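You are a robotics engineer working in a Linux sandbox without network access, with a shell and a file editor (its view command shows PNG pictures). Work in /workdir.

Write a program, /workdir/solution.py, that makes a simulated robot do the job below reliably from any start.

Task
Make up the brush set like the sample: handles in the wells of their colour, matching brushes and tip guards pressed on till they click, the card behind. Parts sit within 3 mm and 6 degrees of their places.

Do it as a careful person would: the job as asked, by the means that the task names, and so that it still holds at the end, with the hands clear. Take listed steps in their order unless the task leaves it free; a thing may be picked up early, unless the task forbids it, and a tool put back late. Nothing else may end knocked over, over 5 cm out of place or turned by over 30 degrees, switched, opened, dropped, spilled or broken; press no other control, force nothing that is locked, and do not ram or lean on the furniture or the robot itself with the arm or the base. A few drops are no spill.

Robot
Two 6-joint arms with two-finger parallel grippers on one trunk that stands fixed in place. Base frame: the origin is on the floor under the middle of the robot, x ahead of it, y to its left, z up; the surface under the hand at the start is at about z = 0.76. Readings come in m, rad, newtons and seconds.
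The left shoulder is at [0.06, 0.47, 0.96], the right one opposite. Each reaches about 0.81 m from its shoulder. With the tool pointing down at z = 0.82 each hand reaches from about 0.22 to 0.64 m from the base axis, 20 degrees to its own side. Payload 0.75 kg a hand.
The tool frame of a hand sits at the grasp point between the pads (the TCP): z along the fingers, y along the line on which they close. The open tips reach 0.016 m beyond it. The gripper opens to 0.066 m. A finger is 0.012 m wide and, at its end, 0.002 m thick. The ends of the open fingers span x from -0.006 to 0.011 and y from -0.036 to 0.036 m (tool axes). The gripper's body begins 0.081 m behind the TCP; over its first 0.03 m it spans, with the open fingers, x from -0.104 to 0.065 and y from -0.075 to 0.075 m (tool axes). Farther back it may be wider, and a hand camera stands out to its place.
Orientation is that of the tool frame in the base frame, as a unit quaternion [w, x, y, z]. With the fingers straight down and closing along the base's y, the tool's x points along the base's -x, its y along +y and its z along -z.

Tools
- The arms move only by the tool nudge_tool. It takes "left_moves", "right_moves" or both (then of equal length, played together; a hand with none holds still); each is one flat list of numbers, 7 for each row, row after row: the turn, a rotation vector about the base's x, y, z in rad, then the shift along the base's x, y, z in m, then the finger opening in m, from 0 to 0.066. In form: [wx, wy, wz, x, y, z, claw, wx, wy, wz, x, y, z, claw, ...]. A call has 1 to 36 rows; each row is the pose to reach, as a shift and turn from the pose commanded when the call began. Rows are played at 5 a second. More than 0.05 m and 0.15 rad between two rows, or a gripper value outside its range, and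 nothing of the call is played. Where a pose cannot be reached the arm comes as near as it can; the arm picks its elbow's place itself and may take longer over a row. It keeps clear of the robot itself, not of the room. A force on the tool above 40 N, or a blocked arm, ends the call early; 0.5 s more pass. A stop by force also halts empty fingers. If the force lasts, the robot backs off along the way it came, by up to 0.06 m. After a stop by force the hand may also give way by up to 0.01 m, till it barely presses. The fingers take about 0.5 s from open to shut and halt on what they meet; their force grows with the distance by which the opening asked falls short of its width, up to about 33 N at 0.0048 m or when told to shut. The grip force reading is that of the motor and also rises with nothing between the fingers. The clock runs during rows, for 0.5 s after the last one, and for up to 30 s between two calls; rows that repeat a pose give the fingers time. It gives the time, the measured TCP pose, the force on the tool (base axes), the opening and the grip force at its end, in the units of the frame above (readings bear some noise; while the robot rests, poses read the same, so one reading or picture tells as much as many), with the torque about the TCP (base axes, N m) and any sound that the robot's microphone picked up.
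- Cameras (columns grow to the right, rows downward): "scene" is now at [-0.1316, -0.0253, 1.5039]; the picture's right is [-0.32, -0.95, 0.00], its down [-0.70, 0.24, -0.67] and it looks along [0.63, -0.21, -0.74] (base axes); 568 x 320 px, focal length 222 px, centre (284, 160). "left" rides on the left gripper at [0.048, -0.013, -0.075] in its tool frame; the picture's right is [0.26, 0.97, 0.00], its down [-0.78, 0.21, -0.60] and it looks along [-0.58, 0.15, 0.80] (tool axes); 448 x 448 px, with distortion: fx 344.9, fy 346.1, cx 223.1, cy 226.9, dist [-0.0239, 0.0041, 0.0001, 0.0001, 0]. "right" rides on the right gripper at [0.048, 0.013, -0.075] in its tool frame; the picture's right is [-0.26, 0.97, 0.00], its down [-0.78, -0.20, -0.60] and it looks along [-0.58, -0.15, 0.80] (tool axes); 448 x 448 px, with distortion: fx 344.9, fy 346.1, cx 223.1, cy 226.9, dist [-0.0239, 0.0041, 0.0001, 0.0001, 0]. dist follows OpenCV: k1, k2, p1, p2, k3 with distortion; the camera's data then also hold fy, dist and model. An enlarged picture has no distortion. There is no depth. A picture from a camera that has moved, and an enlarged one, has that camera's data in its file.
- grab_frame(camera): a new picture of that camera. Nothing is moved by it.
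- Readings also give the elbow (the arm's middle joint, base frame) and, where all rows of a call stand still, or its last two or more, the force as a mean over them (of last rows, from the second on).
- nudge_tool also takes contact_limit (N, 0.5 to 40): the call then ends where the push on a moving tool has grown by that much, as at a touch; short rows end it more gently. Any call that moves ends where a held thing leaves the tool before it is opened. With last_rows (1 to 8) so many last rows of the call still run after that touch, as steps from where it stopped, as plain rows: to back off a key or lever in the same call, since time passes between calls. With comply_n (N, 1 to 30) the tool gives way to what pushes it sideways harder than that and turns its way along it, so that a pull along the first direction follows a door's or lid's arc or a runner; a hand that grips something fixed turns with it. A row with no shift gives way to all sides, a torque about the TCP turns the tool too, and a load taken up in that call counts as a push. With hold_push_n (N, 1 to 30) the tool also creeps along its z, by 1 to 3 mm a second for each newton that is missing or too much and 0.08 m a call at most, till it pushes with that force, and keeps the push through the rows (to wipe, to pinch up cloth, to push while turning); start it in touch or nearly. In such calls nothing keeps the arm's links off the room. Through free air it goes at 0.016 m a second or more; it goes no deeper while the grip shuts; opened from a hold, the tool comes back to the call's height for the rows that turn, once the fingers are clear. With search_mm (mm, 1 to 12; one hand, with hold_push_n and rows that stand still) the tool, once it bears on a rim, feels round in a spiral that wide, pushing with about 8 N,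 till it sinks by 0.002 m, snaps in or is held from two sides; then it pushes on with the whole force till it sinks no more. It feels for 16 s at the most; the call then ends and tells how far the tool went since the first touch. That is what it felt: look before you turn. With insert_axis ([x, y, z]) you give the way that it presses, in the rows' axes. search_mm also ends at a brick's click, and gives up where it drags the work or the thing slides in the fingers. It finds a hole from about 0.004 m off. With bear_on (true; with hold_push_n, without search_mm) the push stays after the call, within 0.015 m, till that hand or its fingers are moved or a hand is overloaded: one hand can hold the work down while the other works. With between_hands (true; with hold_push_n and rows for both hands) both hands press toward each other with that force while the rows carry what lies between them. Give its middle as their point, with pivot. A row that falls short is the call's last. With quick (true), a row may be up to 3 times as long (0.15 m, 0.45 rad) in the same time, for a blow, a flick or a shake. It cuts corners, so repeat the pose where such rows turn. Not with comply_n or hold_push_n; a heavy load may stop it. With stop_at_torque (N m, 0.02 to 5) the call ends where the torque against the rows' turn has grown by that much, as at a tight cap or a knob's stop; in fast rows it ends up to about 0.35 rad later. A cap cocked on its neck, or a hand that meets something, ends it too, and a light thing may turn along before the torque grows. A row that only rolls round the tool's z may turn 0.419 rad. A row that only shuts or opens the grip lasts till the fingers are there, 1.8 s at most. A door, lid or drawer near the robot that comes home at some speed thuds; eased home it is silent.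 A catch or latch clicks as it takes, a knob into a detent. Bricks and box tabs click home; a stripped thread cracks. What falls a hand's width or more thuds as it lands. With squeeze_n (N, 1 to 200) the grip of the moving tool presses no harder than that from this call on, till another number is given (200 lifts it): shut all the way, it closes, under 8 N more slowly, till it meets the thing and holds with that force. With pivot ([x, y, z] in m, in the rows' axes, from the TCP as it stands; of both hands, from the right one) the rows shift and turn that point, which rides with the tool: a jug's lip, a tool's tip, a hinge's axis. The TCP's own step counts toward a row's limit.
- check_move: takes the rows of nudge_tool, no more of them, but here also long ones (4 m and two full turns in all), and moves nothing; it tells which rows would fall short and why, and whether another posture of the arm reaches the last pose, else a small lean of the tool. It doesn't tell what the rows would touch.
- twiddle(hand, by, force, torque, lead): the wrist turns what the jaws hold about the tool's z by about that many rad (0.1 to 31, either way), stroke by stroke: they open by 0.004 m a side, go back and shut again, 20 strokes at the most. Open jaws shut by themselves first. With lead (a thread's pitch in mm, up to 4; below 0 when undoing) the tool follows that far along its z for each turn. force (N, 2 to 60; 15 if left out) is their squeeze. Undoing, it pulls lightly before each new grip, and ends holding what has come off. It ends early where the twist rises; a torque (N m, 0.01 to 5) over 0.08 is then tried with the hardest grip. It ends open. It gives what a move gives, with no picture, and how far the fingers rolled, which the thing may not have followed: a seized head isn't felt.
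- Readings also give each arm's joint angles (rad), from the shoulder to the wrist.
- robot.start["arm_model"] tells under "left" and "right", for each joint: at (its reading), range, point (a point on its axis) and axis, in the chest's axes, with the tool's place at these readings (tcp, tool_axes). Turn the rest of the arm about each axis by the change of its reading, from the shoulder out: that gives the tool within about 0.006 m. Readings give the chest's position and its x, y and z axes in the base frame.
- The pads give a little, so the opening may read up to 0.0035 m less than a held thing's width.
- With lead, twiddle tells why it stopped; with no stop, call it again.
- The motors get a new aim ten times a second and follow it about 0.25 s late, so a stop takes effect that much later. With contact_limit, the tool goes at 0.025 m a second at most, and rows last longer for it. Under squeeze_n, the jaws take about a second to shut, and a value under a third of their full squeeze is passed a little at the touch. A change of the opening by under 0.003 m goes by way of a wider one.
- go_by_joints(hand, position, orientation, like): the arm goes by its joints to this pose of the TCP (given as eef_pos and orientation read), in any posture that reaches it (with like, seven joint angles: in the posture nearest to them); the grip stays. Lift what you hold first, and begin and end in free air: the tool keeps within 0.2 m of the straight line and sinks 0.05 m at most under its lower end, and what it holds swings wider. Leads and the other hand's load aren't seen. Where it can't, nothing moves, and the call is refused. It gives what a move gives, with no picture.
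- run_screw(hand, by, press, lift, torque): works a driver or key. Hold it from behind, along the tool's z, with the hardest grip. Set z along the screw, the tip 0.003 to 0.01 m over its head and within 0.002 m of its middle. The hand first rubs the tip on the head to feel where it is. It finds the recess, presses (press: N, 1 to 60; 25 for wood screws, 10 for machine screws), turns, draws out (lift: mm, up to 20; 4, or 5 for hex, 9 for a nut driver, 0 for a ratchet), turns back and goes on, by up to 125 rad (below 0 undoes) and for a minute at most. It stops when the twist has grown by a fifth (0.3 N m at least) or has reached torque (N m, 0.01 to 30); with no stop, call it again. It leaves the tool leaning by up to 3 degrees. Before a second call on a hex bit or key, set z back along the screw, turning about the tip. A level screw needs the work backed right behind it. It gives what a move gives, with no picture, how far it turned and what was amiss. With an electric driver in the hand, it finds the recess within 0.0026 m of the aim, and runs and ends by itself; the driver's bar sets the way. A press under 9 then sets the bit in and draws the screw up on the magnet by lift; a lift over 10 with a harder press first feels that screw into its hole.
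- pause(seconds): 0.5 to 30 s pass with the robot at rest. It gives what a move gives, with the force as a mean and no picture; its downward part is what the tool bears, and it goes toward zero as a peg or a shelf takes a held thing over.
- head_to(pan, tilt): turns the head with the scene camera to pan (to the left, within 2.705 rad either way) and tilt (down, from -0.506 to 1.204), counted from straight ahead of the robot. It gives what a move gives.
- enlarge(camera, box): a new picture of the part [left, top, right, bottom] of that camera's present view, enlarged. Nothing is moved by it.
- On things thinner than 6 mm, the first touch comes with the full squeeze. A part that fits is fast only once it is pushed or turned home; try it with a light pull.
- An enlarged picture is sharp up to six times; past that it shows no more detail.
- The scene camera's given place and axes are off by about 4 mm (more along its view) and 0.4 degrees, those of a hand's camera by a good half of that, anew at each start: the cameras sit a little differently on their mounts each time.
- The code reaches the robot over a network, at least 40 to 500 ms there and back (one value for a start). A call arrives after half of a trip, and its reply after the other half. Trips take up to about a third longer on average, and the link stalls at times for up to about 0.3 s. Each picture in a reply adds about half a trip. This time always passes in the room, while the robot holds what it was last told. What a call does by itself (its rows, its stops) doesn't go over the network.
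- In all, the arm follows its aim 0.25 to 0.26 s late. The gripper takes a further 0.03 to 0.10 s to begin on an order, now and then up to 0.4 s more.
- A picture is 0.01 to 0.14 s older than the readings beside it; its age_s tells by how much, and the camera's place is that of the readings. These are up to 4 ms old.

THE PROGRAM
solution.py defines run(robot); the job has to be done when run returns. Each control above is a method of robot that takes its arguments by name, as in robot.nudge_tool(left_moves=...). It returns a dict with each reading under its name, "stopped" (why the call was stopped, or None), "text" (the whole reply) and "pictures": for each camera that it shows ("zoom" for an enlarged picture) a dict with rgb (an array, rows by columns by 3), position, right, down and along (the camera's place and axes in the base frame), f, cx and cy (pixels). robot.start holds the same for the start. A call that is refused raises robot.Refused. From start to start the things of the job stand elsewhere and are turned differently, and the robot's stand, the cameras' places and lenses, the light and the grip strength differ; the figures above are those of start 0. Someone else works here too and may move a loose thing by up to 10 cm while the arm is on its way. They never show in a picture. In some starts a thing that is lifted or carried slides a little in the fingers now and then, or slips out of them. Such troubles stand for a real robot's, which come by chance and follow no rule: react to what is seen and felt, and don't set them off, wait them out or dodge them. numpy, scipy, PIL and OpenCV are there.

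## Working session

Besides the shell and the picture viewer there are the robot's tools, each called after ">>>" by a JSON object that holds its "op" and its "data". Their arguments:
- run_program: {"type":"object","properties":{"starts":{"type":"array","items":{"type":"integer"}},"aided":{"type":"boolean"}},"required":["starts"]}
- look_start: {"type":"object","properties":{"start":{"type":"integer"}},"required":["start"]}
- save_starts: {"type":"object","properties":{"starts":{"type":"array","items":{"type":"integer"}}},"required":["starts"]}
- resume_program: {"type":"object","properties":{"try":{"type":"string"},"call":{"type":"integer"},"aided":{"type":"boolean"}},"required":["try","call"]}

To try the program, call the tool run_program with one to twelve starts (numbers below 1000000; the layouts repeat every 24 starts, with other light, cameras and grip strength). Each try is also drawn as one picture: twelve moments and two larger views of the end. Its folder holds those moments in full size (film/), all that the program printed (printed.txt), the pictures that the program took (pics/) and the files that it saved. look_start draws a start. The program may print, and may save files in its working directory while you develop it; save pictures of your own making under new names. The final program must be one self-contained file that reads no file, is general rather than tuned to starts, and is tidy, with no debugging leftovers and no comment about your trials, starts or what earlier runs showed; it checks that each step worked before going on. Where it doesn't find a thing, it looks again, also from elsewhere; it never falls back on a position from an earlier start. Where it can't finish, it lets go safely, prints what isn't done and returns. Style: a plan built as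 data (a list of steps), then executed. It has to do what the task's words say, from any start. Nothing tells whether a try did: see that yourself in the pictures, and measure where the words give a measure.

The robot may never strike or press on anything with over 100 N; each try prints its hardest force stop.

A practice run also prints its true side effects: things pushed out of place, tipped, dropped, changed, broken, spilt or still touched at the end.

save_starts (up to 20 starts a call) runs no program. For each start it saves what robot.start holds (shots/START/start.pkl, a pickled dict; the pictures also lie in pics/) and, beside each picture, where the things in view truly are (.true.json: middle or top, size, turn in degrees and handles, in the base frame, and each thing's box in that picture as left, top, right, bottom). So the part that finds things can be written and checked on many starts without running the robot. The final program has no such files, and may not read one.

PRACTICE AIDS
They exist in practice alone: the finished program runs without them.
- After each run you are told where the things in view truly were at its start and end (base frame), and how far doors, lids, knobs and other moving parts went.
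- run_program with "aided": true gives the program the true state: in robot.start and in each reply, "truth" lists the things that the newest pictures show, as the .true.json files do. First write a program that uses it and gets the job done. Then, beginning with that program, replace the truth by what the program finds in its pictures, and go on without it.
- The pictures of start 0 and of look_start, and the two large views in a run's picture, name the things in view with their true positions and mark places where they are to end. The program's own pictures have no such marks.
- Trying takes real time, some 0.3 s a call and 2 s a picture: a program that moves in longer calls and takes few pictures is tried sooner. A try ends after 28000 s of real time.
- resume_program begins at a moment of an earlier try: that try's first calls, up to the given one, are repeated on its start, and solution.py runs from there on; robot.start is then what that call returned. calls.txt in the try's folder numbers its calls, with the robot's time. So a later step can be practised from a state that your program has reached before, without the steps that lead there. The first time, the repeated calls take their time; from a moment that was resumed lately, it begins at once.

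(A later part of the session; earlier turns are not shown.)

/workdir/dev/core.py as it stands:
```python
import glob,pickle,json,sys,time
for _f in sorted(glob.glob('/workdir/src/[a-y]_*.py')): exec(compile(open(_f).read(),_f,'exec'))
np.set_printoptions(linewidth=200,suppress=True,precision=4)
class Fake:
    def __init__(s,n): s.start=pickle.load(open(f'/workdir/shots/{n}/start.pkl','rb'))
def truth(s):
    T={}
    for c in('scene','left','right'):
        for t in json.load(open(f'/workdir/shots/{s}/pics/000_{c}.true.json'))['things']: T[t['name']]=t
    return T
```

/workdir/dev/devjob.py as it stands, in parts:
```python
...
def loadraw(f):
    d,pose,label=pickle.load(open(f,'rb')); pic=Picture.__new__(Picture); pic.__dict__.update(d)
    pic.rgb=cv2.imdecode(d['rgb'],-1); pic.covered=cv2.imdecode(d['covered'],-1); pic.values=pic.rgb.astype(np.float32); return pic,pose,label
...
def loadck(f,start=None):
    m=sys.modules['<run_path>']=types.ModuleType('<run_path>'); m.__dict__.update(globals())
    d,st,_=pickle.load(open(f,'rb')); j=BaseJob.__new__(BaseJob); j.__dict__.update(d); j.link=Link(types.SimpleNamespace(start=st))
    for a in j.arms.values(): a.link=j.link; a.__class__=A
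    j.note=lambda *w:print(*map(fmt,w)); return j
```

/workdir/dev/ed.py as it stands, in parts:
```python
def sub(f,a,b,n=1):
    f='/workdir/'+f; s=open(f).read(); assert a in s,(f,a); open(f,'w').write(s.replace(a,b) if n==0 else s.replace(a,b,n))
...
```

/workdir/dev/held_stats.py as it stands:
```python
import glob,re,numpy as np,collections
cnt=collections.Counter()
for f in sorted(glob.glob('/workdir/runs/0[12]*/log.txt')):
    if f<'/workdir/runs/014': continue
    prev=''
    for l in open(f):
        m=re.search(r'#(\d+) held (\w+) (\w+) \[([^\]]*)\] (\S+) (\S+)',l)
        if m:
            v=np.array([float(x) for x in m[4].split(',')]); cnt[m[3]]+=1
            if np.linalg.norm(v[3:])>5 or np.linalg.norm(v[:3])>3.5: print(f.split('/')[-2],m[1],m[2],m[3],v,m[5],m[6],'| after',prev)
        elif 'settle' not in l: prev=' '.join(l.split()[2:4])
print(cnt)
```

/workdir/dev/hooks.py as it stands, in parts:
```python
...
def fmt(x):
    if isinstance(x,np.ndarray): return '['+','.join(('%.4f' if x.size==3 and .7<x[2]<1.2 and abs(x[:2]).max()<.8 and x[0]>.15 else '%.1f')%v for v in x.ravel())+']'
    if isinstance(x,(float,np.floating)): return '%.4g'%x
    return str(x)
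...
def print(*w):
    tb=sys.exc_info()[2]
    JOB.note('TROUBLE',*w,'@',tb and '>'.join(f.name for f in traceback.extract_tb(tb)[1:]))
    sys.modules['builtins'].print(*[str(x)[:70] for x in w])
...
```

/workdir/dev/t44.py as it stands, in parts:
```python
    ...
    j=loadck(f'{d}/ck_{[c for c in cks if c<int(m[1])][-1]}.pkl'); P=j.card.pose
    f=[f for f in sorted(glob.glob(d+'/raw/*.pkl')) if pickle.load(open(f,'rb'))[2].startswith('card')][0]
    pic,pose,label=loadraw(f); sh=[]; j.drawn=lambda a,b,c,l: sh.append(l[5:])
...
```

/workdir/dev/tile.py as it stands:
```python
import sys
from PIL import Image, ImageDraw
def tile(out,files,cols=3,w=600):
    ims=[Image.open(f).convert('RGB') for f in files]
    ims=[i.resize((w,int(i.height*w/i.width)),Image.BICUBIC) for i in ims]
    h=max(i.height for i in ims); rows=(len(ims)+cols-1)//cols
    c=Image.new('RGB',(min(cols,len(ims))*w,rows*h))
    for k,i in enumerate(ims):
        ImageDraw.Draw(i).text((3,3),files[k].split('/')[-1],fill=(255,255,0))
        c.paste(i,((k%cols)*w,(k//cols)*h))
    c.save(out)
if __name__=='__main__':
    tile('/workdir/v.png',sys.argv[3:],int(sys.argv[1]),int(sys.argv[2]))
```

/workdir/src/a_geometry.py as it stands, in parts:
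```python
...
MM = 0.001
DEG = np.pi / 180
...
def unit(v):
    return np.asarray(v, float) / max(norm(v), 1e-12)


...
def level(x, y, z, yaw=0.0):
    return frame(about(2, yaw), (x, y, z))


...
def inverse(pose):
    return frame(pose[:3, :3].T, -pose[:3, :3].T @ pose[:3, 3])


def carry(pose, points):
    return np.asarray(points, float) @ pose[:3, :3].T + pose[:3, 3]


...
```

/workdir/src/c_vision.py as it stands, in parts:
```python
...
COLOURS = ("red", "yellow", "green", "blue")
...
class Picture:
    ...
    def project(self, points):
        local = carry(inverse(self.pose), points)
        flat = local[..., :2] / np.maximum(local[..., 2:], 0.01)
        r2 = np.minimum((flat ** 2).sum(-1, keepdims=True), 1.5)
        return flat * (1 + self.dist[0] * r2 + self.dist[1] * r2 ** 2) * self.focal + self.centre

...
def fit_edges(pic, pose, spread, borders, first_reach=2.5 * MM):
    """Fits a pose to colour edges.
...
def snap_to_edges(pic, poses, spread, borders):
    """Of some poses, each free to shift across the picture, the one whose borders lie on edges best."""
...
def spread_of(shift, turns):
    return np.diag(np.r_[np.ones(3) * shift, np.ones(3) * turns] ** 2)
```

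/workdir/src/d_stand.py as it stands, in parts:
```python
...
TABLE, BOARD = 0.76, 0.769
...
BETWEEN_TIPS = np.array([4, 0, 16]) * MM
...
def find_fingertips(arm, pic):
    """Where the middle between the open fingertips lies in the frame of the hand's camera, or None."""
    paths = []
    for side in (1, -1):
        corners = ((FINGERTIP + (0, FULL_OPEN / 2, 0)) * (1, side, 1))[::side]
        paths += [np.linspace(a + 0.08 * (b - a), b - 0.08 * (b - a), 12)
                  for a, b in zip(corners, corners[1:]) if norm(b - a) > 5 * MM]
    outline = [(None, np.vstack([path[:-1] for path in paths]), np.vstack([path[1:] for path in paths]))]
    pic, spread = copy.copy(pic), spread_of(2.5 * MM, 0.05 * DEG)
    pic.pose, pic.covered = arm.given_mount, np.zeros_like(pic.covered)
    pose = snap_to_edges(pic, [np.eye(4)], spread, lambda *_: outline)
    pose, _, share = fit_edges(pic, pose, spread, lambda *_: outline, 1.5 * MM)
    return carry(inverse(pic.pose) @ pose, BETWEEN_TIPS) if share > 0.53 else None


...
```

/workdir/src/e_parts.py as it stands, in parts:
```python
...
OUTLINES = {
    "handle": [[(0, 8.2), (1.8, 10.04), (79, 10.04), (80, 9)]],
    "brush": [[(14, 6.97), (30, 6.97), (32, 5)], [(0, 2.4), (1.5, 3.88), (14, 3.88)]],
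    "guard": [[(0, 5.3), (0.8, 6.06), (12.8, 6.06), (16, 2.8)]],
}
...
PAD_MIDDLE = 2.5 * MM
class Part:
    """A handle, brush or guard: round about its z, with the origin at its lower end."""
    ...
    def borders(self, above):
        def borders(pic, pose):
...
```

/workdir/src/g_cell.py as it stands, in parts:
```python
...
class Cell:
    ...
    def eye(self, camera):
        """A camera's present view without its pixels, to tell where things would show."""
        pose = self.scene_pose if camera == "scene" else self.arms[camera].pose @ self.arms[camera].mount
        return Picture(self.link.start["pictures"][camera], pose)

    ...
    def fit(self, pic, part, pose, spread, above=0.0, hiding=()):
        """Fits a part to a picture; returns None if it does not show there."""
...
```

```bash
cd /workdir; ls runs/025_start113/fits | awk -F'[_.]' '$2>=266 && $2<=310' | tr '\n' ' '; ls runs/025_start113/*.pkl; cd dev; cat > t51.py <<'E'
from devjob import *
for f in ['/workdir/runs/025_start113/ck_414.pkl']:
    j=loadck(f)
    for a in j.arms.values():
        if a.held:
            p,h=a.held; g=inverse(h)
            print(p.name,'tool in part',fmt(g[:3,3]/MM),'pad', fmt(carry(g,(PAD_MIDDLE,0,0.012))/MM),'tilt',np.arccos(-g[2,2])/DEG, 'x',fmt(g[:3,0]))
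            print(carry(g,np.array([(x,6.3,z) for x,z in ((-3,16),(8,16),(-5.6,2),(11.6,2))])*MM)/MM)
E
python3 t51.py
```

```text
089_266.jpg 090_270.jpg 091_273.jpg 092_273.jpg 093_275.jpg 094_275.jpg 095_288.jpg 096_290.jpg 097_291.jpg 098_302.jpg 099_304.jpg 100_305.jpg 101_307.jpg 102_308.jpg runs/025_start113/ck_0.pkl
runs/025_start113/ck_107.pkl
runs/025_start113/ck_132.pkl
runs/025_start113/ck_151.pkl
runs/025_start113/ck_175.pkl
runs/025_start113/ck_181.pkl
runs/025_start113/ck_205.pkl
runs/025_start113/ck_230.pkl
runs/025_start113/ck_257.pkl
runs/025_start113/ck_261.pkl
runs/025_start113/ck_27.pkl
runs/025_start113/ck_31.pkl
runs/025_start113/ck_414.pkl
runs/025_start113/ck_554.pkl
runs/025_start113/ck_56.pkl
runs/025_start113/ck_722.pkl
runs/025_start113/ck_730.pkl
runs/025_start113/ck_734.pkl
runs/025_start113/ck_758.pkl
runs/025_start113/ck_764.pkl
runs/025_start113/ck_790.pkl
runs/025_start113/ck_821.pkl
runs/025_start113/ck_849.pkl
runs/025_start113/ck_867.pkl
runs/025_start113/ck_89.pkl
runs/025_start113/ck_893.pkl
runs/025_start113/ck_910.pkl
runs/025_start113/ck_931.pkl
blue brush tool in part [-10.2,-1.7,23.1] pad [1.5,0.5,20.1] tilt 87.85433221033975 x [-0.0,-0.0,-1.0]
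[[ 4.564   7.4045 25.4837]
 [ 4.1557  7.348  14.4914]
 [-9.106   4.9264 28.606 ]
 [-9.7445  4.8381 11.4181]]
```

```bash
cd /workdir; grep -n "TROUBLE\| plan \|fitted\|found\|DROP" runs/025_start112/log.txt | cut -c1-170 | sed -n 20,140p
```

```text
39:  52.5 #31 found blue brush [0.3677,-0.4271,0.7690] True 0.015 0.7125
40:  52.5 #31 found blue guard [0.3916,0.1428,0.7690] True 0 0.6548
41:  52.5 #31 found green handle [0.4744,0.0852,0.7690] True 0.013 0.8636
42:  52.5 #31 found green brush [0.3764,-0.3184,0.7690] True 0.015 0.7985
43:  52.5 #31 found green guard [0.3681,0.2405,0.7690] True 0 0.6573
46:  52.5 #31 plan red handle left 2.332 [0.5,0.6,1.5,0.5,0.9,-1.3] 0.016 False
84: 132.5 #75 fitted red handle [0.7,-0.0,-0.7,-0.2,-0.3,149.6]
86: 132.5 #75 plan green handle right 3.016 [0.9,1.0,0.8,-0.1,0.7,0.1] 0.016 False
104: 173.6 #99 fitted green handle [1.0,-0.6,-0.3,-0.3,-0.3,70.2]
106: 173.6 #99 plan yellow handle left 6.101 [0.3,0.4,2.0,0.9,0.6,-1.7] 0.016 False
132: 233.1 #131 fitted yellow handle [-0.3,0.2,0.1,0.2,-0.8,149.8]
134: 233.1 #131 plan blue handle left 4.259 [0.6,0.5,1.7,-0.0,0.7,0.1] 0.016 [0.0,0.0,1.0,0.3,0.0,0.8]
149: 264.8 #150 plan blue handle right 0.1038 [1.1,0.6,1.4,-0.0,0.8,0.0] 0.016 False
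167: 303.3 #174 fitted blue handle [1.1,0.2,1.0,-0.5,-0.5,70.1]
176: 307.8 #180 found yellow brush [0.3625,-0.4798,0.7690] True 0.015 0.8537
177: 307.8 #180 found yellow guard [0.3702,0.1866,0.7690] True 0 0.8517
178: 307.8 #180 found red brush [0.3715,-0.3722,0.7690] True 0.015 0.931
179: 307.8 #180 found red guard [0.3788,0.0785,0.7690] True 0 0.7819
180: 307.8 #180 found blue brush [0.3677,-0.4270,0.7690] True 0.015 0.7079
181: 307.8 #180 found blue guard [0.3906,0.1425,0.7690] True 0 0.656
182: 307.8 #180 found green brush [0.3764,-0.3184,0.7690] True 0.015 0.7985
183: 307.8 #180 found green guard [0.3670,0.2403,0.7690] True 0 0.6951
186: 307.8 #180 plan green brush right 1.784 [1.0,0.5,2.3,1.7,-1.1,-0.3] 0.016 False
205: 361.4 #202 fitted green brush [0.4,-0.6,0.1,-0.4,-0.3,120.0]
207: 361.4 #202 plan red brush right 2.18 [0.9,0.5,2.5,1.5,-1.0,-0.2] 0.016 False
234: 415.3 #232 fitted red brush [0.1,0.2,-0.7,-0.7,-0.1,119.9]
236: 415.3 #232 plan blue brush right 1.316 [0.7,0.5,2.5,1.5,-1.0,-0.2] 0.016 False
262: 465.8 #261 fitted blue brush [-0.4,-0.1,0.3,0.2,1.5,-169.9]
264: 465.8 #261 plan yellow brush right 3.612 [0.6,0.5,2.7,1.3,-1.0,-0.0] 0.016 False
274: 503.5 #275 TROUBLE the yellow handle is not where it was @ fit_next>deliver>insert>bring>sight_mouth>sight
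286: 514.8 #283 found yellow guard [0.3702,0.1867,0.7690] True 0 0.8393
287: 514.8 #283 found red guard [0.3790,0.0787,0.7690] True 0 0.7985
288: 514.8 #283 found blue guard [0.3905,0.1426,0.7690] True 0 0.6521
289: 514.8 #283 found green guard [0.3670,0.2404,0.7690] True 0 0.6951
319: 581.0 #320 TROUBLE cannot see how the yellow brush sits in the hand @ fit_next>deliver>insert>sight_held
326: 600.2 #331 TROUBLE the yellow handle is not in its place @ None
332: 600.2 #332 found yellow handle [0.3808,-0.1207,0.7790] False 0 0.9311
333: 600.2 #332 found yellow guard [0.3702,0.1867,0.7690] True 0 0.8393
334: 600.2 #332 found red guard [0.3790,0.0786,0.7690] True 0 0.7743
335: 600.2 #332 found blue guard [0.3905,0.1427,0.7690] True 0 0.6455
336: 600.2 #332 found green guard [0.3670,0.2404,0.7690] True 0 0.6951
351: 638.2 #348 TROUBLE the yellow handle is not where it was @ fit_next>deliver>insert>narrow_down>watch
377: 706.3 #379 TROUBLE the right arm could not follow @ recover>put_away>put_back>let_go>back_off>follow>play
389: 724.6 #391 found yellow handle [0.3539,-0.0483,0.7790] False 0 0.9428
390: 724.6 #391 found yellow brush [0.3401,-0.4871,0.7751] False 0 0.8236
391: 724.6 #391 found yellow guard [0.3702,0.1867,0.7690] True 0 0.8393
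392: 724.6 #391 found red guard [0.3790,0.0786,0.7690] True 0 0.7743
393: 724.6 #391 found blue guard [0.3906,0.1426,0.7690] True 0 0.6587
394: 724.6 #391 found green guard [0.3670,0.2404,0.7690] True 0 0.6951
397: 724.6 #391 plan None None 45 None None False
398: 737.7 #393 found yellow handle [0.3784,-0.1214,0.7790] False 0 0.8442
401: 742.1 #395 plan yellow handle right 7.582 [1.0,0.9,1.2,-0.3,1.2,-0.7] 0.016 False
413: 783.0 #410 TROUBLE the stand is not where it was @ fit_next>deliver>insert>bring>sight_mouth>fit_stand
424: 794.3 #418 found yellow brush [0.3396,-0.4863,0.7751] False 0 0.8172
425: 794.3 #418 found yellow guard [0.3702,0.1866,0.7690] True 0 0.8628
426: 794.3 #418 found red guard [0.3790,0.0785,0.7690] True 0 0.7721
427: 794.3 #418 found blue guard [0.3906,0.1426,0.7690] True 0 0.6587
428: 794.3 #418 found green guard [0.3668,0.2403,0.7690] True 0 0.6884
433: 810.4 #421 TROUBLE the stand is not where it was @ fit_next>deliver>insert>bring>sight_mouth>fit_stand
444: 822.0 #429 found yellow brush [0.3402,-0.4871,0.7751] False 0 0.821
445: 822.0 #429 found yellow guard [0.3701,0.1865,0.7690] True 0 0.8067
446: 822.0 #429 found red guard [0.3788,0.0786,0.7690] True 0 0.7705
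447: 822.0 #429 found blue guard [0.3906,0.1426,0.7690] True 0 0.6587
448: 822.0 #429 found green guard [0.3672,0.2404,0.7690] True 0 0.6976
453: 837.9 #432 TROUBLE the stand is not where it was @ fit_next>deliver>insert>bring>sight_mouth>fit_stand
468: 867.3 #449 found yellow handle [0.3185,0.0006,0.7690] True 0.013 0.8967
469: 867.3 #449 found yellow brush [0.3402,-0.4871,0.7751] False 0 0.8236
470: 867.3 #449 found yellow guard [0.3702,0.1867,0.7690] True 0 0.8393
471: 867.3 #449 found red guard [0.3791,0.0786,0.7690] True 0 0.7852
472: 867.3 #449 found blue guard [0.3905,0.1427,0.7690] True 0 0.6455
473: 867.3 #449 found green guard [0.3668,0.2403,0.7690] True 0 0.6774
476: 867.3 #449 plan None None 45 None None False
477: 879.4 #451 found yellow handle [0.3223,-0.0032,0.7690] True 0.013 0.9254
480: 883.8 #453 plan yellow handle left 10.91 [0.9,0.7,2.0,-0.6,-1.0,0.3] 0.016 False
491: 925.9 #467 TROUBLE the stand is not where it was @ fit_next>deliver>insert>bring>sight_mouth>fit_stand
502: 939.9 #476 found yellow brush [0.3405,-0.4863,0.7751] False 0 0.8363
503: 939.9 #476 found yellow guard [0.3705,0.1864,0.7690] True 0 0.86
504: 939.9 #476 found red guard [0.3790,0.0786,0.7690] True 0 0.7743
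505: 939.9 #476 found blue guard [0.3904,0.1426,0.7690] True 0 0.6653
506: 939.9 #476 found green guard [0.3670,0.2404,0.7690] True 0 0.6951
511: 958.5 #480 TROUBLE the stand is not where it was @ fit_next>deliver>insert>bring>sight_mouth>fit_stand
522: 971.9 #489 found yellow brush [0.3396,-0.4863,0.7751] False 0 0.8213
523: 971.9 #489 found yellow guard [0.3703,0.1866,0.7690] True 0 0.8543
524: 971.9 #489 found red guard [0.3790,0.0786,0.7690] True 0 0.7743
525: 971.9 #489 found blue guard [0.3906,0.1426,0.7690] True 0 0.6587
526: 971.9 #489 found green guard [0.3671,0.2403,0.7690] True 0 0.6842
531: 990.1 #493 TROUBLE the stand is not where it was @ fit_next>deliver>insert>bring>sight_mouth>fit_stand
546:1014.0 #509 found yellow handle [0.3879,0.0014,0.7690] True 0.013 0.8969
547:1014.0 #509 found yellow brush [0.3404,-0.4861,0.7751] False 0 0.8195
548:1014.0 #509 found yellow guard [0.3703,0.1866,0.7690] True 0 0.8543
549:1014.0 #509 found red guard [0.3789,0.0787,0.7690] True 0 0.7848
550:1014.0 #509 found blue guard [0.3905,0.1426,0.7690] True 0 0.6548
551:1014.0 #509 found green guard [0.3670,0.2404,0.7690] True 0 0.6951
554:1014.0 #509 plan None None 45 None None False
555:1025.0 #511 found yellow handle [0.3911,0.0052,0.7690] True 0.013 0.9299
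558:1029.4 #513 plan yellow handle left 11.5 [0.7,0.8,1.7,-1.1,-1.0,0.6] 0.016 False
569:1072.3 #526 TROUBLE the stand is not where it was @ fit_next>deliver>insert>bring>sight_mouth>fit_stand
580:1085.5 #535 found yellow brush [0.3404,-0.4862,0.7751] False 0 0.8224
581:1085.5 #535 found yellow guard [0.3703,0.1866,0.7690] True 0 0.8543
582:1085.5 #535 found red guard [0.3790,0.0786,0.7690] True 0 0.7743
583:1085.5 #535 found blue guard [0.3906,0.1426,0.7690] True 0 0.6587
584:1085.5 #535 found green guard [0.3670,0.2404,0.7690] True 0 0.6951
589:1102.5 #539 TROUBLE the stand is not where it was @ fit_next>deliver>insert>bring>sight_mouth>fit_stand
600:1116.2 #548 found yellow brush [0.3395,-0.4864,0.7751] False 0 0.8347
601:1116.2 #548 found yellow guard [0.3703,0.1866,0.7690] True 0 0.8543
602:1116.2 #548 found red guard [0.3790,0.0786,0.7690] True 0 0.7743
603:1116.2 #548 found blue guard [0.3906,0.1426,0.7690] True 0 0.6587
604:1116.2 #548 found green guard [0.3670,0.2404,0.7690] True 0 0.6951
609:1133.0 #552 TROUBLE the stand is not where it was @ fit_next>deliver>insert>bring>sight_mouth>fit_stand
624:1160.9 #568 found yellow handle [0.3162,-0.0634,0.7690] True 0.013 0.8891
625:1160.9 #568 found yellow brush [0.3396,-0.4863,0.7751] False 0 0.8172
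626:1160.9 #568 found yellow guard [0.3703,0.1866,0.7690] True 0 0.8558
627:1160.9 #568 found red guard [0.3790,0.0786,0.7690] True 0 0.7743
628:1160.9 #568 found blue guard [0.3905,0.1426,0.7690] True 0 0.6521
629:1160.9 #568 found green guard [0.3668,0.2403,0.7690] True 0 0.6884
632:1160.9 #568 plan None None 45 None None False
633:1173.3 #571 found yellow handle [0.3203,-0.0684,0.7690] True 0.013 0.9197
636:1177.8 #573 plan yellow handle left 10.44 [0.8,0.9,1.5,-1.4,-1.1,0.8] 0.016 False
648:1231.1 #589 TROUBLE the stand is not where it was @ fit_next>deliver>insert>bring>sight_mouth>fit_stand
659:1244.6 #598 found yellow brush [0.3407,-0.4867,0.7751] False 0 0.8184
660:1244.6 #598 found yellow guard [0.3703,0.1866,0.7690] True 0 0.8543
```

```bash
cd /workdir; sed -n 395,415p runs/025_start112/log.txt | cut -c1-170; sed -n 478,492p runs/025_start112/log.txt | cut -c1-170; python3 dev/tile.py 3 500 runs/025_start112/fits/*_410.jpg runs/025_start112/fits/*_467.jpg runs/025_start112/fits/*_526.jpg
```

```text
 724.6 #391 spots [0.3240,0.0000,0.7690] [0.3940,0.0000,0.7690] [0.3180,-0.0360,0.7690] [0.4300,0.0080,0.7690] [0.3160,-0.0800,0.7690]
 724.6 #391 CHECKPOINT
 724.6 #391 plan None None 45 None None False
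 737.7 #393 found yellow handle [0.3784,-0.1214,0.7790] False 0 0.8442
 742.1 #395 sight yellow handle [0.3842,-0.1228,0.7696] [2.3,0.3,-2.4,-0.1,-0.5,0.2] 0.9874
 742.1 #395 CHECKPOINT
 742.1 #395 plan yellow handle right 7.582 [1.0,0.9,1.2,-0.3,1.2,-0.7] 0.016 False
 761.0 #398 sight yellow handle [0.3844,-0.1231,0.7700] [0.2,-0.3,0.4,0.1,0.2,-0.0] 1
 764.6 #400 settle right 0 [0.9,0.4,2.9] [-2.0,-2.2,-1.1,-1.0,0.5,-1.2] [0.0,0.0,0.0,0.0,0.0,0.0] [1.0,-1.0,-1.0,1.0,1.0,-1.0]
 766.5 #401 settle right 1 [1.9,-0.2,0.7] [-5.0,-0.2,-0.1,2.0,-4.5,-3.2] [0.5,3.3,0.2,0.4,-0.8,0.7] [1.0,-1.0,-1.0,1.0,1.0,-1.0]
 768.5 #402 settle right 2 [0.2,0.8,1.5] [-0.0,-4.2,1.9,-3.0,-4.5,1.8] [1.8,3.8,0.2,-0.3,0.4,1.3] [1.0,-1.0,-1.0,1.0,1.0,-1.0]
 768.5 #403 sight yellow handle [0.3845,-0.1231,0.7705] [0.0,-0.0,0.6,0.1,-0.0,0.0] 1
 770.2 #404   at e [-0.0,1.2,1.3] w37.5 F [2.5,3.1,6.7] 
 771.7 #405   shut e [-0.7,1.2,0.5] w18.9 F [-2.3,-1.0,6.6] 
 773.2 #406   up e [-0.6,-1.6,-3.6] w18.9 F [0.4,0.4,-4.2] 
 773.2 #407 held yellow handle [0.2,0.7,-1.2,-0.2,1.0,0.7] 0.0189 1
 783.0 #410 held yellow handle [0.6,1.4,1.0,-0.1,-0.7,0.5] 0.0189 0.7746
 783.0 #410 stand [0.0,0.0,0.0,0.0,0.0,0.0] 0
 783.0 #410 TROUBLE the stand is not where it was @ fit_next>deliver>insert>bring>sight_mouth>fit_stand
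 784.8 #411 CHECKPOINT
 784.8 #411 SURVEY
 883.8 #453 sight yellow handle [0.3250,0.0018,0.7603] [0.6,1.6,-0.3,0.7,0.0,0.1] 1
 883.8 #453 CHECKPOINT
 883.8 #453 plan yellow handle left 10.91 [0.9,0.7,2.0,-0.6,-1.0,0.3] 0.016 False
 904.6 #457 sight yellow handle [0.3251,0.0004,0.7581] [0.2,-1.4,-2.2,0.1,-0.1,-0.0] 0.9754
 908.3 #459 settle left 0 [-2.1,1.3,-3.6] [1.9,6.0,3.5,1.9,1.6,2.0] [0.0,0.0,0.0,0.0,0.0,0.0] [-1.0,-1.0,1.0,-1.0,-1.0,-1.0]
 910.2 #460 settle left 1 [0.0,0.1,-1.0] [-0.1,4.0,-1.5,0.9,5.6,-7.0] [-1.3,-2.2,-3.3,-1.1,-0.9,-1.8] [-1.0,-1.0,1.0,-1.0,-1.0,-1.0]
 910.2 #461 sight yellow handle [0.3250,0.0002,0.7581] [-0.2,0.1,0.0,0.1,0.1,0.1] 0.8333
 912.1 #462   at e [-0.9,0.7,-0.2] w36.7 F [-2.8,3.0,3.1] 
 913.7 #463   shut e [-0.8,0.2,-1.1] w18.9 F [-1.9,2.2,3.3] 
 915.2 #464   up e [-1.3,0.1,-1.9] w18.9 F [3.1,-3.8,-6.1] 
 915.2 #465 held yellow handle [0.2,-0.3,-0.6,0.1,0.5,-0.3] 0.0189 0.8925
 925.9 #467 held yellow handle [0.9,-0.3,1.2,-0.1,-0.8,0.4] 0.0189 0.9452
 925.9 #467 stand [0.0,0.0,0.0,0.0,0.0,0.0] 0
 925.9 #467 TROUBLE the stand is not where it was @ fit_next>deliver>insert>bring>sight_mouth>fit_stand
 927.6 #468 CHECKPOINT
```

View /workdir/v.png

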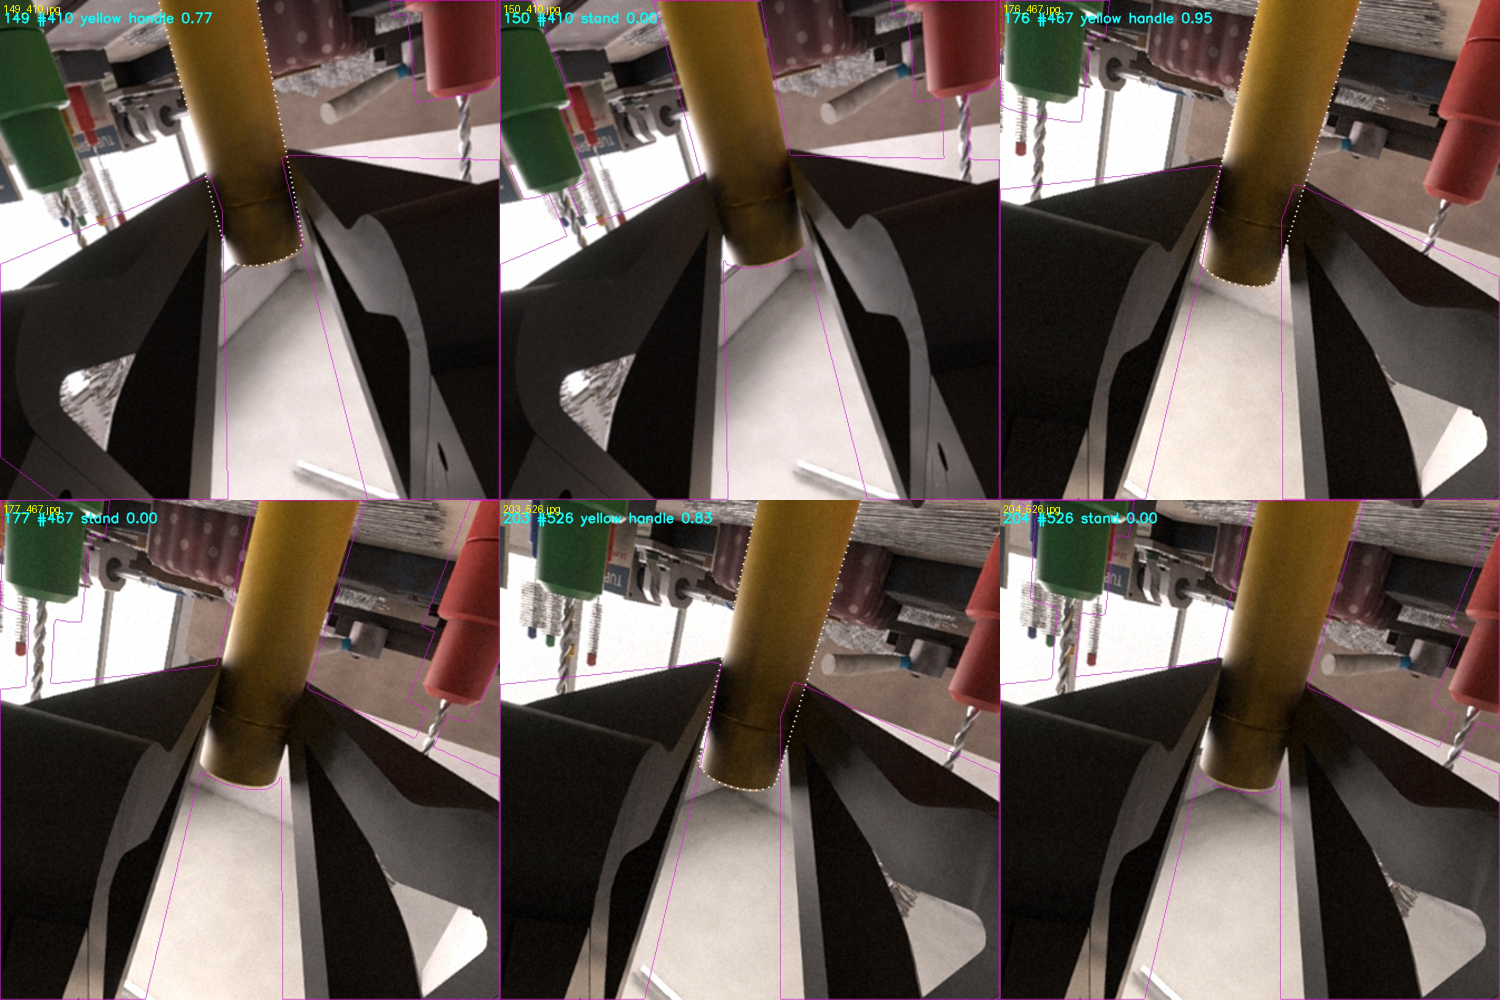

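```bash
cd /workdir/dev; ls ../shots | tr '\n' ' '; cat > t52.py <<'E'
from devjob import *
ims=[]
for d in sorted(glob.glob('/workdir/runs/02[135]_*'))[:16]:
    f=sorted(glob.glob(d+'/raw/*.pkl'))
    for g in f[:4]:
        pic,pose,label=loadraw(g)
        if label=='tile':
            break
    else: continue
    im=pic.rgb.copy()
    for x,c in ((0.25,(255,0,0)),(0.29,(0,255,0))):
        p=pic.project(np.array([(x,y,TABLE) for y in np.linspace(-.3,.4,30)]))
        cv2.polylines(im,[p.astype(np.int32)],False,c,1)
    cv2.putText(im,d[-8:],(5,20),0,.6,(0,255,255),2)
    ims.append(cv2.resize(im,(400,226)))
while len(ims)%4: ims.append(ims[0]*0)
cv2.imwrite('/workdir/v.png',np.vstack([np.hstack(ims[i:i+4]) for i in range(0,len(ims),4)])[...,::-1])
E
python3 t52.py
```

```text
0 1 10 11 12 13 14 15 16 17 18 19 2 20 21 22 23 3 4 5 6 7 8 9 
```

View /workdir/v.png

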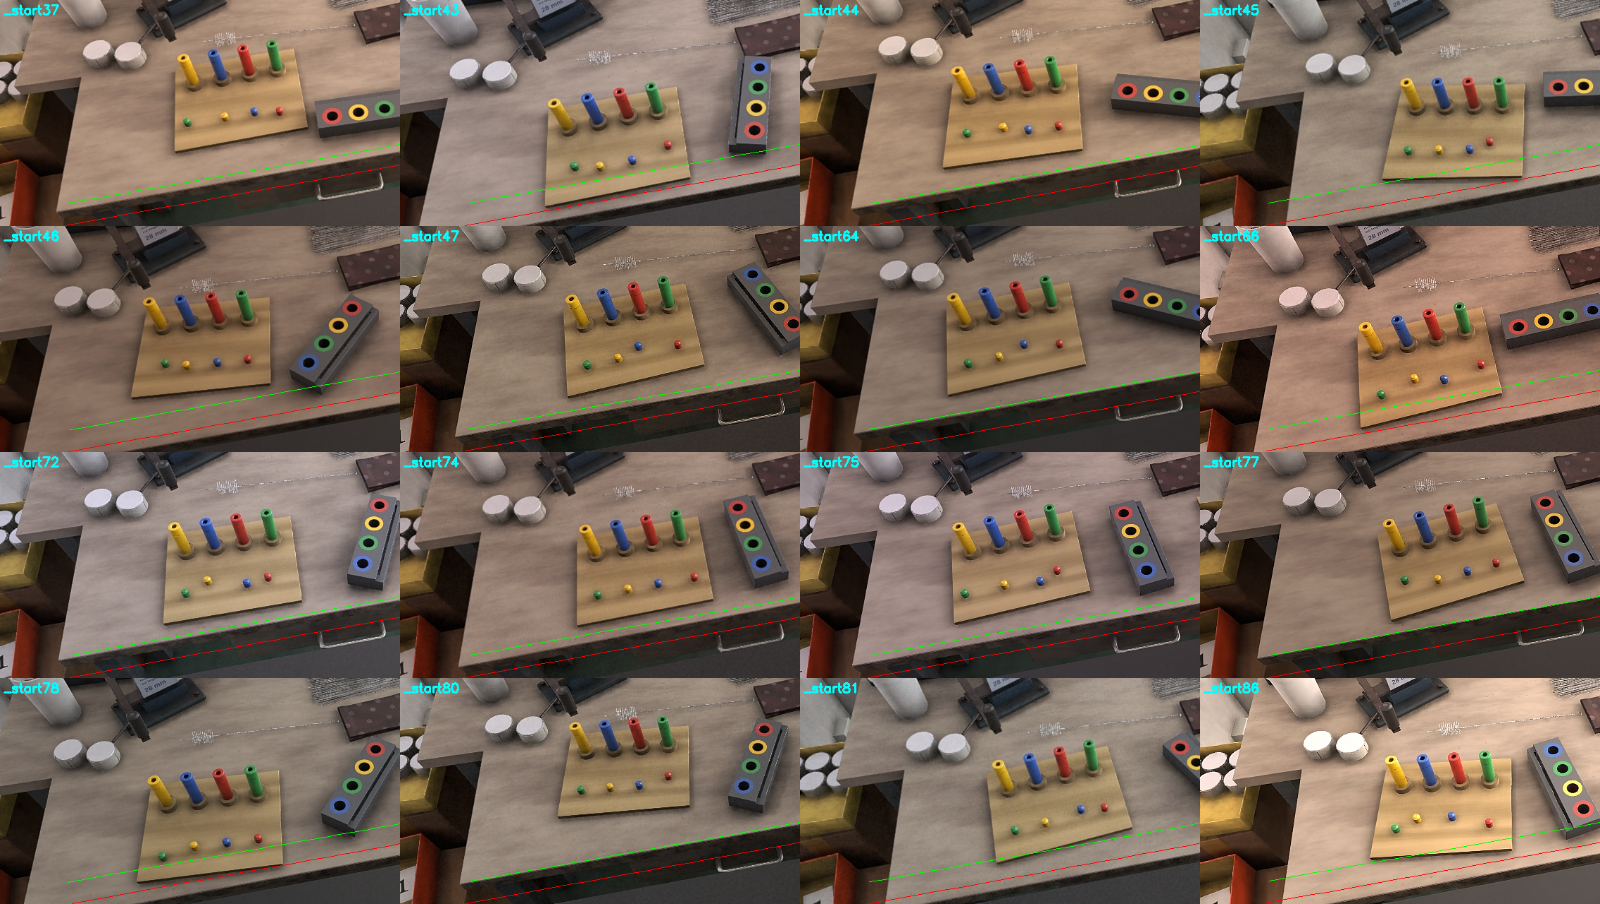

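```bash
cd /workdir; cp -r src dev/src_bak_025; cd dev; cat > e26.py <<'E'
from ed import *
# 1 fingertips
sub('src/d_stand.py','''    pose = snap_to_edges(pic, [np.eye(4)], spread, lambda *_: outline)
    pose, _, share = fit_edges(pic, pose, spread, lambda *_: outline, 1.5 * MM)
    return carry(inverse(pic.pose) @ pose, BETWEEN_TIPS) if share > 0.53 else None
''','''    ray = unit(BETWEEN_TIPS - pic.pose[:3, 3])
    poses = [snap_to_edges(pic, [level(*ray * depth * MM)], spread, lambda *_: outline) for depth in range(-12, 13, 2)]
    pose, _, share = max((fit_edges(pic, pose, spread, lambda *_: outline, 1.5 * MM) for pose in poses),
                         key=lambda fit: fit[2])
    return carry(inverse(pic.pose) @ pose, BETWEEN_TIPS) if share > 0.65 else None
''')
E
python3 e26.py; grep -n "def sight_held" -A28 ../src/g_cell.py | head -5; python3 held_stats.py | tail -30
```

```text
135:    def sight_held(self, arm, pic=None):
136-        """Measures how a part sits between the fingers."""
137-        part, held = arm.held
138-        self.check_grip(arm, part)
139-        pose = arm.pose @ held
017_start0 404 green guard [-0.8  2.1 -0.6  0.1  6.4 -0.2] 0.0112 0.7536 | after up e
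018_start27 329 green guard [-2.2  1.7  2.5 -0.3 -6.8  0.2] 0.0115 0.8046 | after up e
019_start35 68 green handle [-2.6  0.9  3.6 -0.5 -2.5  0.3] 0.0185 0.8636 | after up e
019_start39 197 blue brush [ 4.5 -0.5  2.6 -0.2 -0.4  0.3] 0.0126 0.9036 | after up e
019_start40 229 blue brush [ 3.9 -1.1  2.5  0.2 -0.4 -0.5] 0.0125 0.9589 | after up e
021_start43 221 red brush [-3.   0.2  4.2 -0.1  0.8  0.2] 0.0124 0.8629 | after up e
021_start45 320 red guard [-0.2 -3.6 -0.6  0.  -0.2  0. ] 0.0114 0.9302 | after up e
021_start64 191 red brush [ 3.4 -0.4  1.4  0.7  1.6 -1.2] 0.0128 0.9744 | after up e
021_start64 280 red guard [-1.   3.5 -0.6 -0.6 -1.1  0.2] 0.0113 0.85 | after up e
022_start58 263 blue brush [ 4.6  0.   2.6 -0.2 -0.2  0.3] 0.0125 0.7273 | after up e
022_start59 120 red handle [ 1.  -1.4  3.5  1.3  0.3 -0.3] 0.0188 0.9918 | after up e
023_start75 97 green handle [-3.1 -2.3  8.3 -1.  -9.2  0.5] 0.0178 0.528 | after up e
023_start75 376 red brush [-1.2 -3.9  0.3  0.2 -1.1  0.9] 0.0126 0.9915 | after up e
023_start75 438 blue guard [ 2.6 -4.6 -1.3 -0.   7.4 -0.1] 0.0113 0.5316 | after spots [0.3180,0.0000,0.7690]
023_start77 159 yellow handle [  9.5  -1.9 -19.4   0.4  18.2  -2. ] 0.0187 0.9474 | after spots [0.3280,-0.0600,0.7690]
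023_start77 172 yellow handle [ 4.1  1.9 -0.3 -0.3  1.   1.8] 0.0185 1 | after spots [0.4200,0.0060,0.7690]
023_start77 364 yellow brush [ 4.7 -1.1  2.4 -0.3  0.2  0.4] 0.0125 0.9787 | after up e
023_start77 423 blue brush [-0.9 -5.7  1.4  0.8 -2.7 -1.7] 0.0125 0.9862 | after up e
025_start112 271 yellow brush [ 0.7 -0.5 -9.4 -0.2 28.   0.4] 0.0127 0.8624 | after up e
025_start112 275 yellow brush [ 0.4  0.1  3.1  0.1 -7.2 -0. ] 0.0127 0.7353 | after up e
Counter({'handle': 846, 'brush': 729, 'guard': 452})
```

```bash
cd /workdir; sed -n 262,276p runs/025_start112/log.txt | cut -c1-170; ls runs/025_start112/raw | awk -F'[_.]' '$2>=262 && $2<=280' | tr '\n' ' '; cat runs/02[15]_*/log.txt runs/020_*/log.txt | grep " held " | awk '{k=$5; s=$NF; n[k]++; if (s<0.6) a[k]++; if (s<0.7) b[k]++; if (s<0.8) c[k]++} END {for (k in n) print k,n[k],a[k],b[k],c[k]}'
```

```text
 465.8 #261 fitted blue brush [-0.4,-0.1,0.3,0.2,1.5,-169.9]
 465.8 #261 CHECKPOINT
 465.8 #261 plan yellow brush right 3.612 [0.6,0.5,2.7,1.3,-1.0,-0.0] 0.016 False
 471.0 #263 sight yellow brush [0.3653,-0.4779,0.7672] [2.8,1.9,-1.8,0.4,-0.2,-0.0] 0.8876
 474.9 #265 settle right 0 [-0.7,-1.8,-1.6] [-7.9,5.2,3.4,-13.8,2.1,9.3] [0.0,0.0,0.0,0.0,0.0,0.0] [1.0,-1.0,1.0,1.0,1.0,-1.0]
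 476.8 #266 settle right 1 [-0.9,-0.4,-0.2] [-0.9,-1.8,1.4,-2.8,4.1,-6.7] [4.7,-2.8,-3.3,9.3,-1.2,-7.7] [1.0,-1.0,1.0,1.0,1.0,-1.0]
 476.8 #267 sight yellow brush [0.3648,-0.4776,0.7678] [0.1,-0.2,0.5,0.0,0.1,-0.0] 0.7647
 478.7 #268   at e [-2.4,-1.0,-1.8] w30.5 F [-2.2,-0.6,4.1] 
 480.2 #269   shut e [-0.8,-0.7,-1.2] w12.7 F [-1.9,-0.3,2.1] 
 482.2 #270   up e [0.1,0.1,-0.3] w12.7 F [2.5,1.0,-5.2] 
 482.2 #271 held yellow brush [0.7,-0.5,-9.4,-0.2,28.0,0.4] 0.0127 0.8624
 503.5 #275 held yellow brush [0.4,0.1,3.1,0.1,-7.2,-0.0] 0.0127 0.7353
 503.5 #275 TROUBLE the yellow handle is not where it was @ fit_next>deliver>insert>bring>sight_mouth>sight
 505.4 #276 CHECKPOINT
 505.4 #276 SURVEY
081_263.pkl 082_267.pkl 083_271.pkl 084_271.pkl 085_271.pkl 086_271.pkl 087_271.pkl 088_271.pkl 089_271.pkl 090_271.pkl 091_275.pkl 092_275.pkl 093_275.pkl 094_275.pkl 095_275.pkl guard 126 1 8 14
brush 242 1 9 39
handle 263  3 36
```

```bash
cd /workdir/dev; cat > t53.py <<'E'
from devjob import *
import itertools
# all held sightings: compare the share of the stored fit with fits restarted at slides along the axis
def parts():
    return {f'{c} {k}':Part(k,c) for k in OUTLINES for c in COLOURS}
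P=parts()
for d in sorted(glob.glob('/workdir/runs/02[0125]_*')):
    L=open(d+'/log.txt').read()
    for n,name,share in re.findall(r'#(\d+) held (\w+ \w+) \S+ \S+ (\S+)',L):
        fs=sorted(glob.glob(f'{d}/raw/*_{n}.pkl'))
        if not fs: continue
        pic,pose,label=loadraw(fs[0])
        s0=float(label.split()[-1])
        if s0>0.72 or not label.startswith(name): continue
        p=P[name]; out=[]
        sp=spread_of(0.7*MM,1*DEG); sl=np.r_[pose[:3,2],0,0,0]*2*MM; sp=sp+np.outer(sl,sl)
        for s in (-4,-2,0,2,4):
            q,_,sh=fit_edges(pic,pose@level(0,0,s*MM),sp,p.borders(0))
            out.append('%.2f(%.1f)'%(sh,(inverse(pose)@q)[2,3]/MM))
        print(d[-12:],n,name,s0,share,*out,flush=True)
E
timeout 550 python3 t53.py
```

```text
/021_start43 221 red brush 0.58 0.8629 0.42(-2.0) 0.41(-2.0) 0.60(-0.0) 0.68(0.7) 0.52(2.0)
/021_start43 373 red guard 0.66 0.6557 0.30(-3.4) 0.64(-0.0) 0.67(0.1) 0.67(0.2) 0.71(0.3)
/021_start44 169 blue handle 0.6 0.6017 0.40(-5.0) 0.60(-0.6) 0.60(-0.4) 0.61(-0.2) 0.40(4.0)
/021_start44 250 blue brush 0.62 0.6167 0.29(-4.0) 0.62(-0.0) 0.62(-0.0) 0.89(1.9) 0.89(1.9)
/021_start45 235 yellow brush 0.57 0.9712 0.32(-4.0) 0.56(-0.0) 0.57(-0.0) 0.98(1.8) 0.98(1.8)
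/021_start46 315 yellow guard 0.58 0.5789 0.27(-3.9) 0.55(-0.1) 0.60(-0.1) 0.14(2.0) 0.25(2.4)
/021_start46 346 red guard 0.7 0.6957 0.33(-1.5) 0.64(-0.5) 0.82(0.0) 0.80(0.0) 0.24(1.9)
/021_start66 107 yellow handle 0.68 0.678 0.57(-2.8) 0.74(-2.7) 0.68(-0.0) 0.68(0.1) 0.69(2.4)
/022_start48 359 green guard 0.72 0.7172 0.24(-2.5) 0.67(-0.0) 0.67(0.0) 0.74(0.3) 0.29(3.1)
/022_start49 45 red handle 0.7 0.7009 0.62(-2.9) 0.71(-0.2) 0.70(-0.0) 0.74(2.2) 0.74(2.3)
/022_start49 190 red brush 0.7 0.6978 0.43(-2.4) 0.42(-2.4) 0.75(-0.3) 0.76(-0.3) 0.36(2.7)
/022_start59 50 blue handle 0.7 0.7016 0.50(-2.8) 0.71(-0.1) 0.70(-0.0) 0.70(0.1) 0.68(0.1)
/022_start59 221 blue brush 0.67 0.6667 0.23(-3.7) 0.62(0.0) 0.64(0.0) 0.88(2.0) 0.88(2.0)
/022_start59 346 green guard 0.62 0.6167 0.17(-2.9) 0.65(-0.3) 0.65(-0.2) 0.66(-0.1) 0.00(4.0)
/022_start59 348 green guard 0.7 0.7 0.17(-2.9) 0.68(-0.2) 0.68(-0.2) 0.70(-0.1) 0.00(4.0)
/022_start60 49 blue handle 0.72 0.7165 0.46(-3.3) 0.64(-3.0) 0.77(-0.4) 0.77(-0.3) 0.62(0.4)
/022_start60 200 blue brush 0.63 0.6329 0.30(-4.0) 0.63(0.0) 0.63(0.0) 0.92(2.1) 0.92(2.1)
/022_start60 315 green guard 0.71 0.7115 0.19(-2.4) 0.19(-1.8) 0.71(-0.0) 0.71(0.0) 0.00(4.0)
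/022_start63 69 blue handle 0.67 0.672 0.52(-3.3) 0.72(0.4) 0.73(0.5) 0.73(0.6) 0.78(2.5)
/022_start67 356 green guard 0.59 0.5932 0.37(-2.2) 0.38(-2.1) 0.62(-0.1) 0.56(0.0) 0.00(4.0)
/022_start67 359 green guard 0.59 0.5873 0.32(-2.2) 0.41(-0.7) 0.60(-0.1) 0.59(-0.1) 0.00(4.0)
/022_start67 370 green guard 0.55 0.5507 0.31(-2.0) 0.31(-1.2) 0.56(-0.1) 0.57(-0.1) 0.00(4.0)
/022_start67 376 green guard 0.62 0.6154 0.37(-1.9) 0.42(-0.9) 0.65(-0.1) 0.60(-0.0) 0.00(4.0)
/022_start69 279 yellow guard 0.67 0.6731 0.13(-4.0) 0.72(-0.2) 0.68(-0.0) 0.72(0.0) 0.00(4.0)
/022_start70 429 green guard 0.65 0.6506 0.28(-3.7) 0.67(-0.4) 0.66(-0.3) 0.66(-0.2) 0.29(3.4)
/022_start70 460 yellow guard 0.69 0.6854 0.27(-3.8) 0.70(-0.3) 0.69(-0.2) 0.70(-0.1) 0.37(4.1)
025_start101 406 yellow guard 0.69 0.6882 0.29(-2.4) 0.33(-2.4) 0.89(-0.1) 0.87(-0.1) 0.00(4.0)
025_start109 94 yellow handle 0.68 0.6752 0.57(-3.7) 0.68(-0.2) 0.71(0.5) 0.70(0.6) 0.70(0.7)
025_start109 235 red brush 0.62 0.6197 0.34(-2.7) 0.43(-1.1) 0.62(0.0) 0.85(1.9) 0.85(1.9)
025_start109 264 blue brush 0.69 0.6901 0.56(-1.3) 0.57(-1.3) 0.69(0.1) 0.77(0.1) 0.48(2.8)
025_start109 357 yellow guard 0.69 0.6935 0.26(-2.4) 0.26(-2.3) 0.73(-0.0) 0.71(-0.0) 0.00(4.0)
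025_start112 271 yellow brush 0.56 0.8624 0.25(-4.0) 0.54(0.0) 0.54(0.0) 0.94(1.9) 0.94(1.9)
025_start112 275 yellow brush 0.54 0.7353 0.28(-2.7) 0.55(-0.0) 0.55(-0.0) 0.54(-0.0) 0.35(2.2)
025_start112 289 yellow brush 0.6 0.597 0.27(-2.2) 0.28(-1.5) 0.60(-0.0) 0.55(-0.0) 0.44(2.1)
025_start112 338 yellow brush 0.71 0.7067 0.50(-2.5) 0.49(-2.5) 0.70(-0.0) 0.69(0.0) 0.46(1.6)
025_start113 425 blue brush 0.62 0.6207 0.21(-3.0) 0.61(-0.2) 0.61(-0.1) 0.62(-0.1) 0.32(4.1)
025_start113 565 blue brush 0.61 0.6092 0.22(-3.8) 0.62(-0.1) 0.61(0.0) 0.62(0.0) 0.35(3.9)
025_start114 381 green guard 0.65 0.6471 0.22(-2.3) 0.64(-0.0) 0.65(0.0) 0.62(0.0) 0.00(4.0)
025_start114 384 green guard 0.61 0.6119 0.55(-1.2) 0.56(-0.7) 0.64(0.0) 0.64(0.1) 0.00(4.0)
025_start115 353 green guard 0.61 0.6143 0.10(-1.5) 0.62(-0.2) 0.66(0.0) 0.72(0.4) 0.00(4.0)
025_start117 168 green brush 0.71 0.7097 0.26(-4.0) 0.41(-2.1) 0.69(-0.1) 0.61(-0.1) 0.24(2.6)
025_start117 196 red brush 0.67 0.6667 0.40(-2.1) 0.41(-2.1) 0.69(-0.1) 0.69(-0.1) 0.31(2.2)
025_start117 198 red brush 0.6 0.6032 0.26(-3.6) 0.60(-0.0) 0.60(-0.0) 0.60(-0.0) 0.26(2.2)
025_start117 245 yellow brush 0.67 0.6667 0.41(-2.0) 0.39(-2.0) 0.65(-0.0) 0.65(-0.0) 0.38(2.1)
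```

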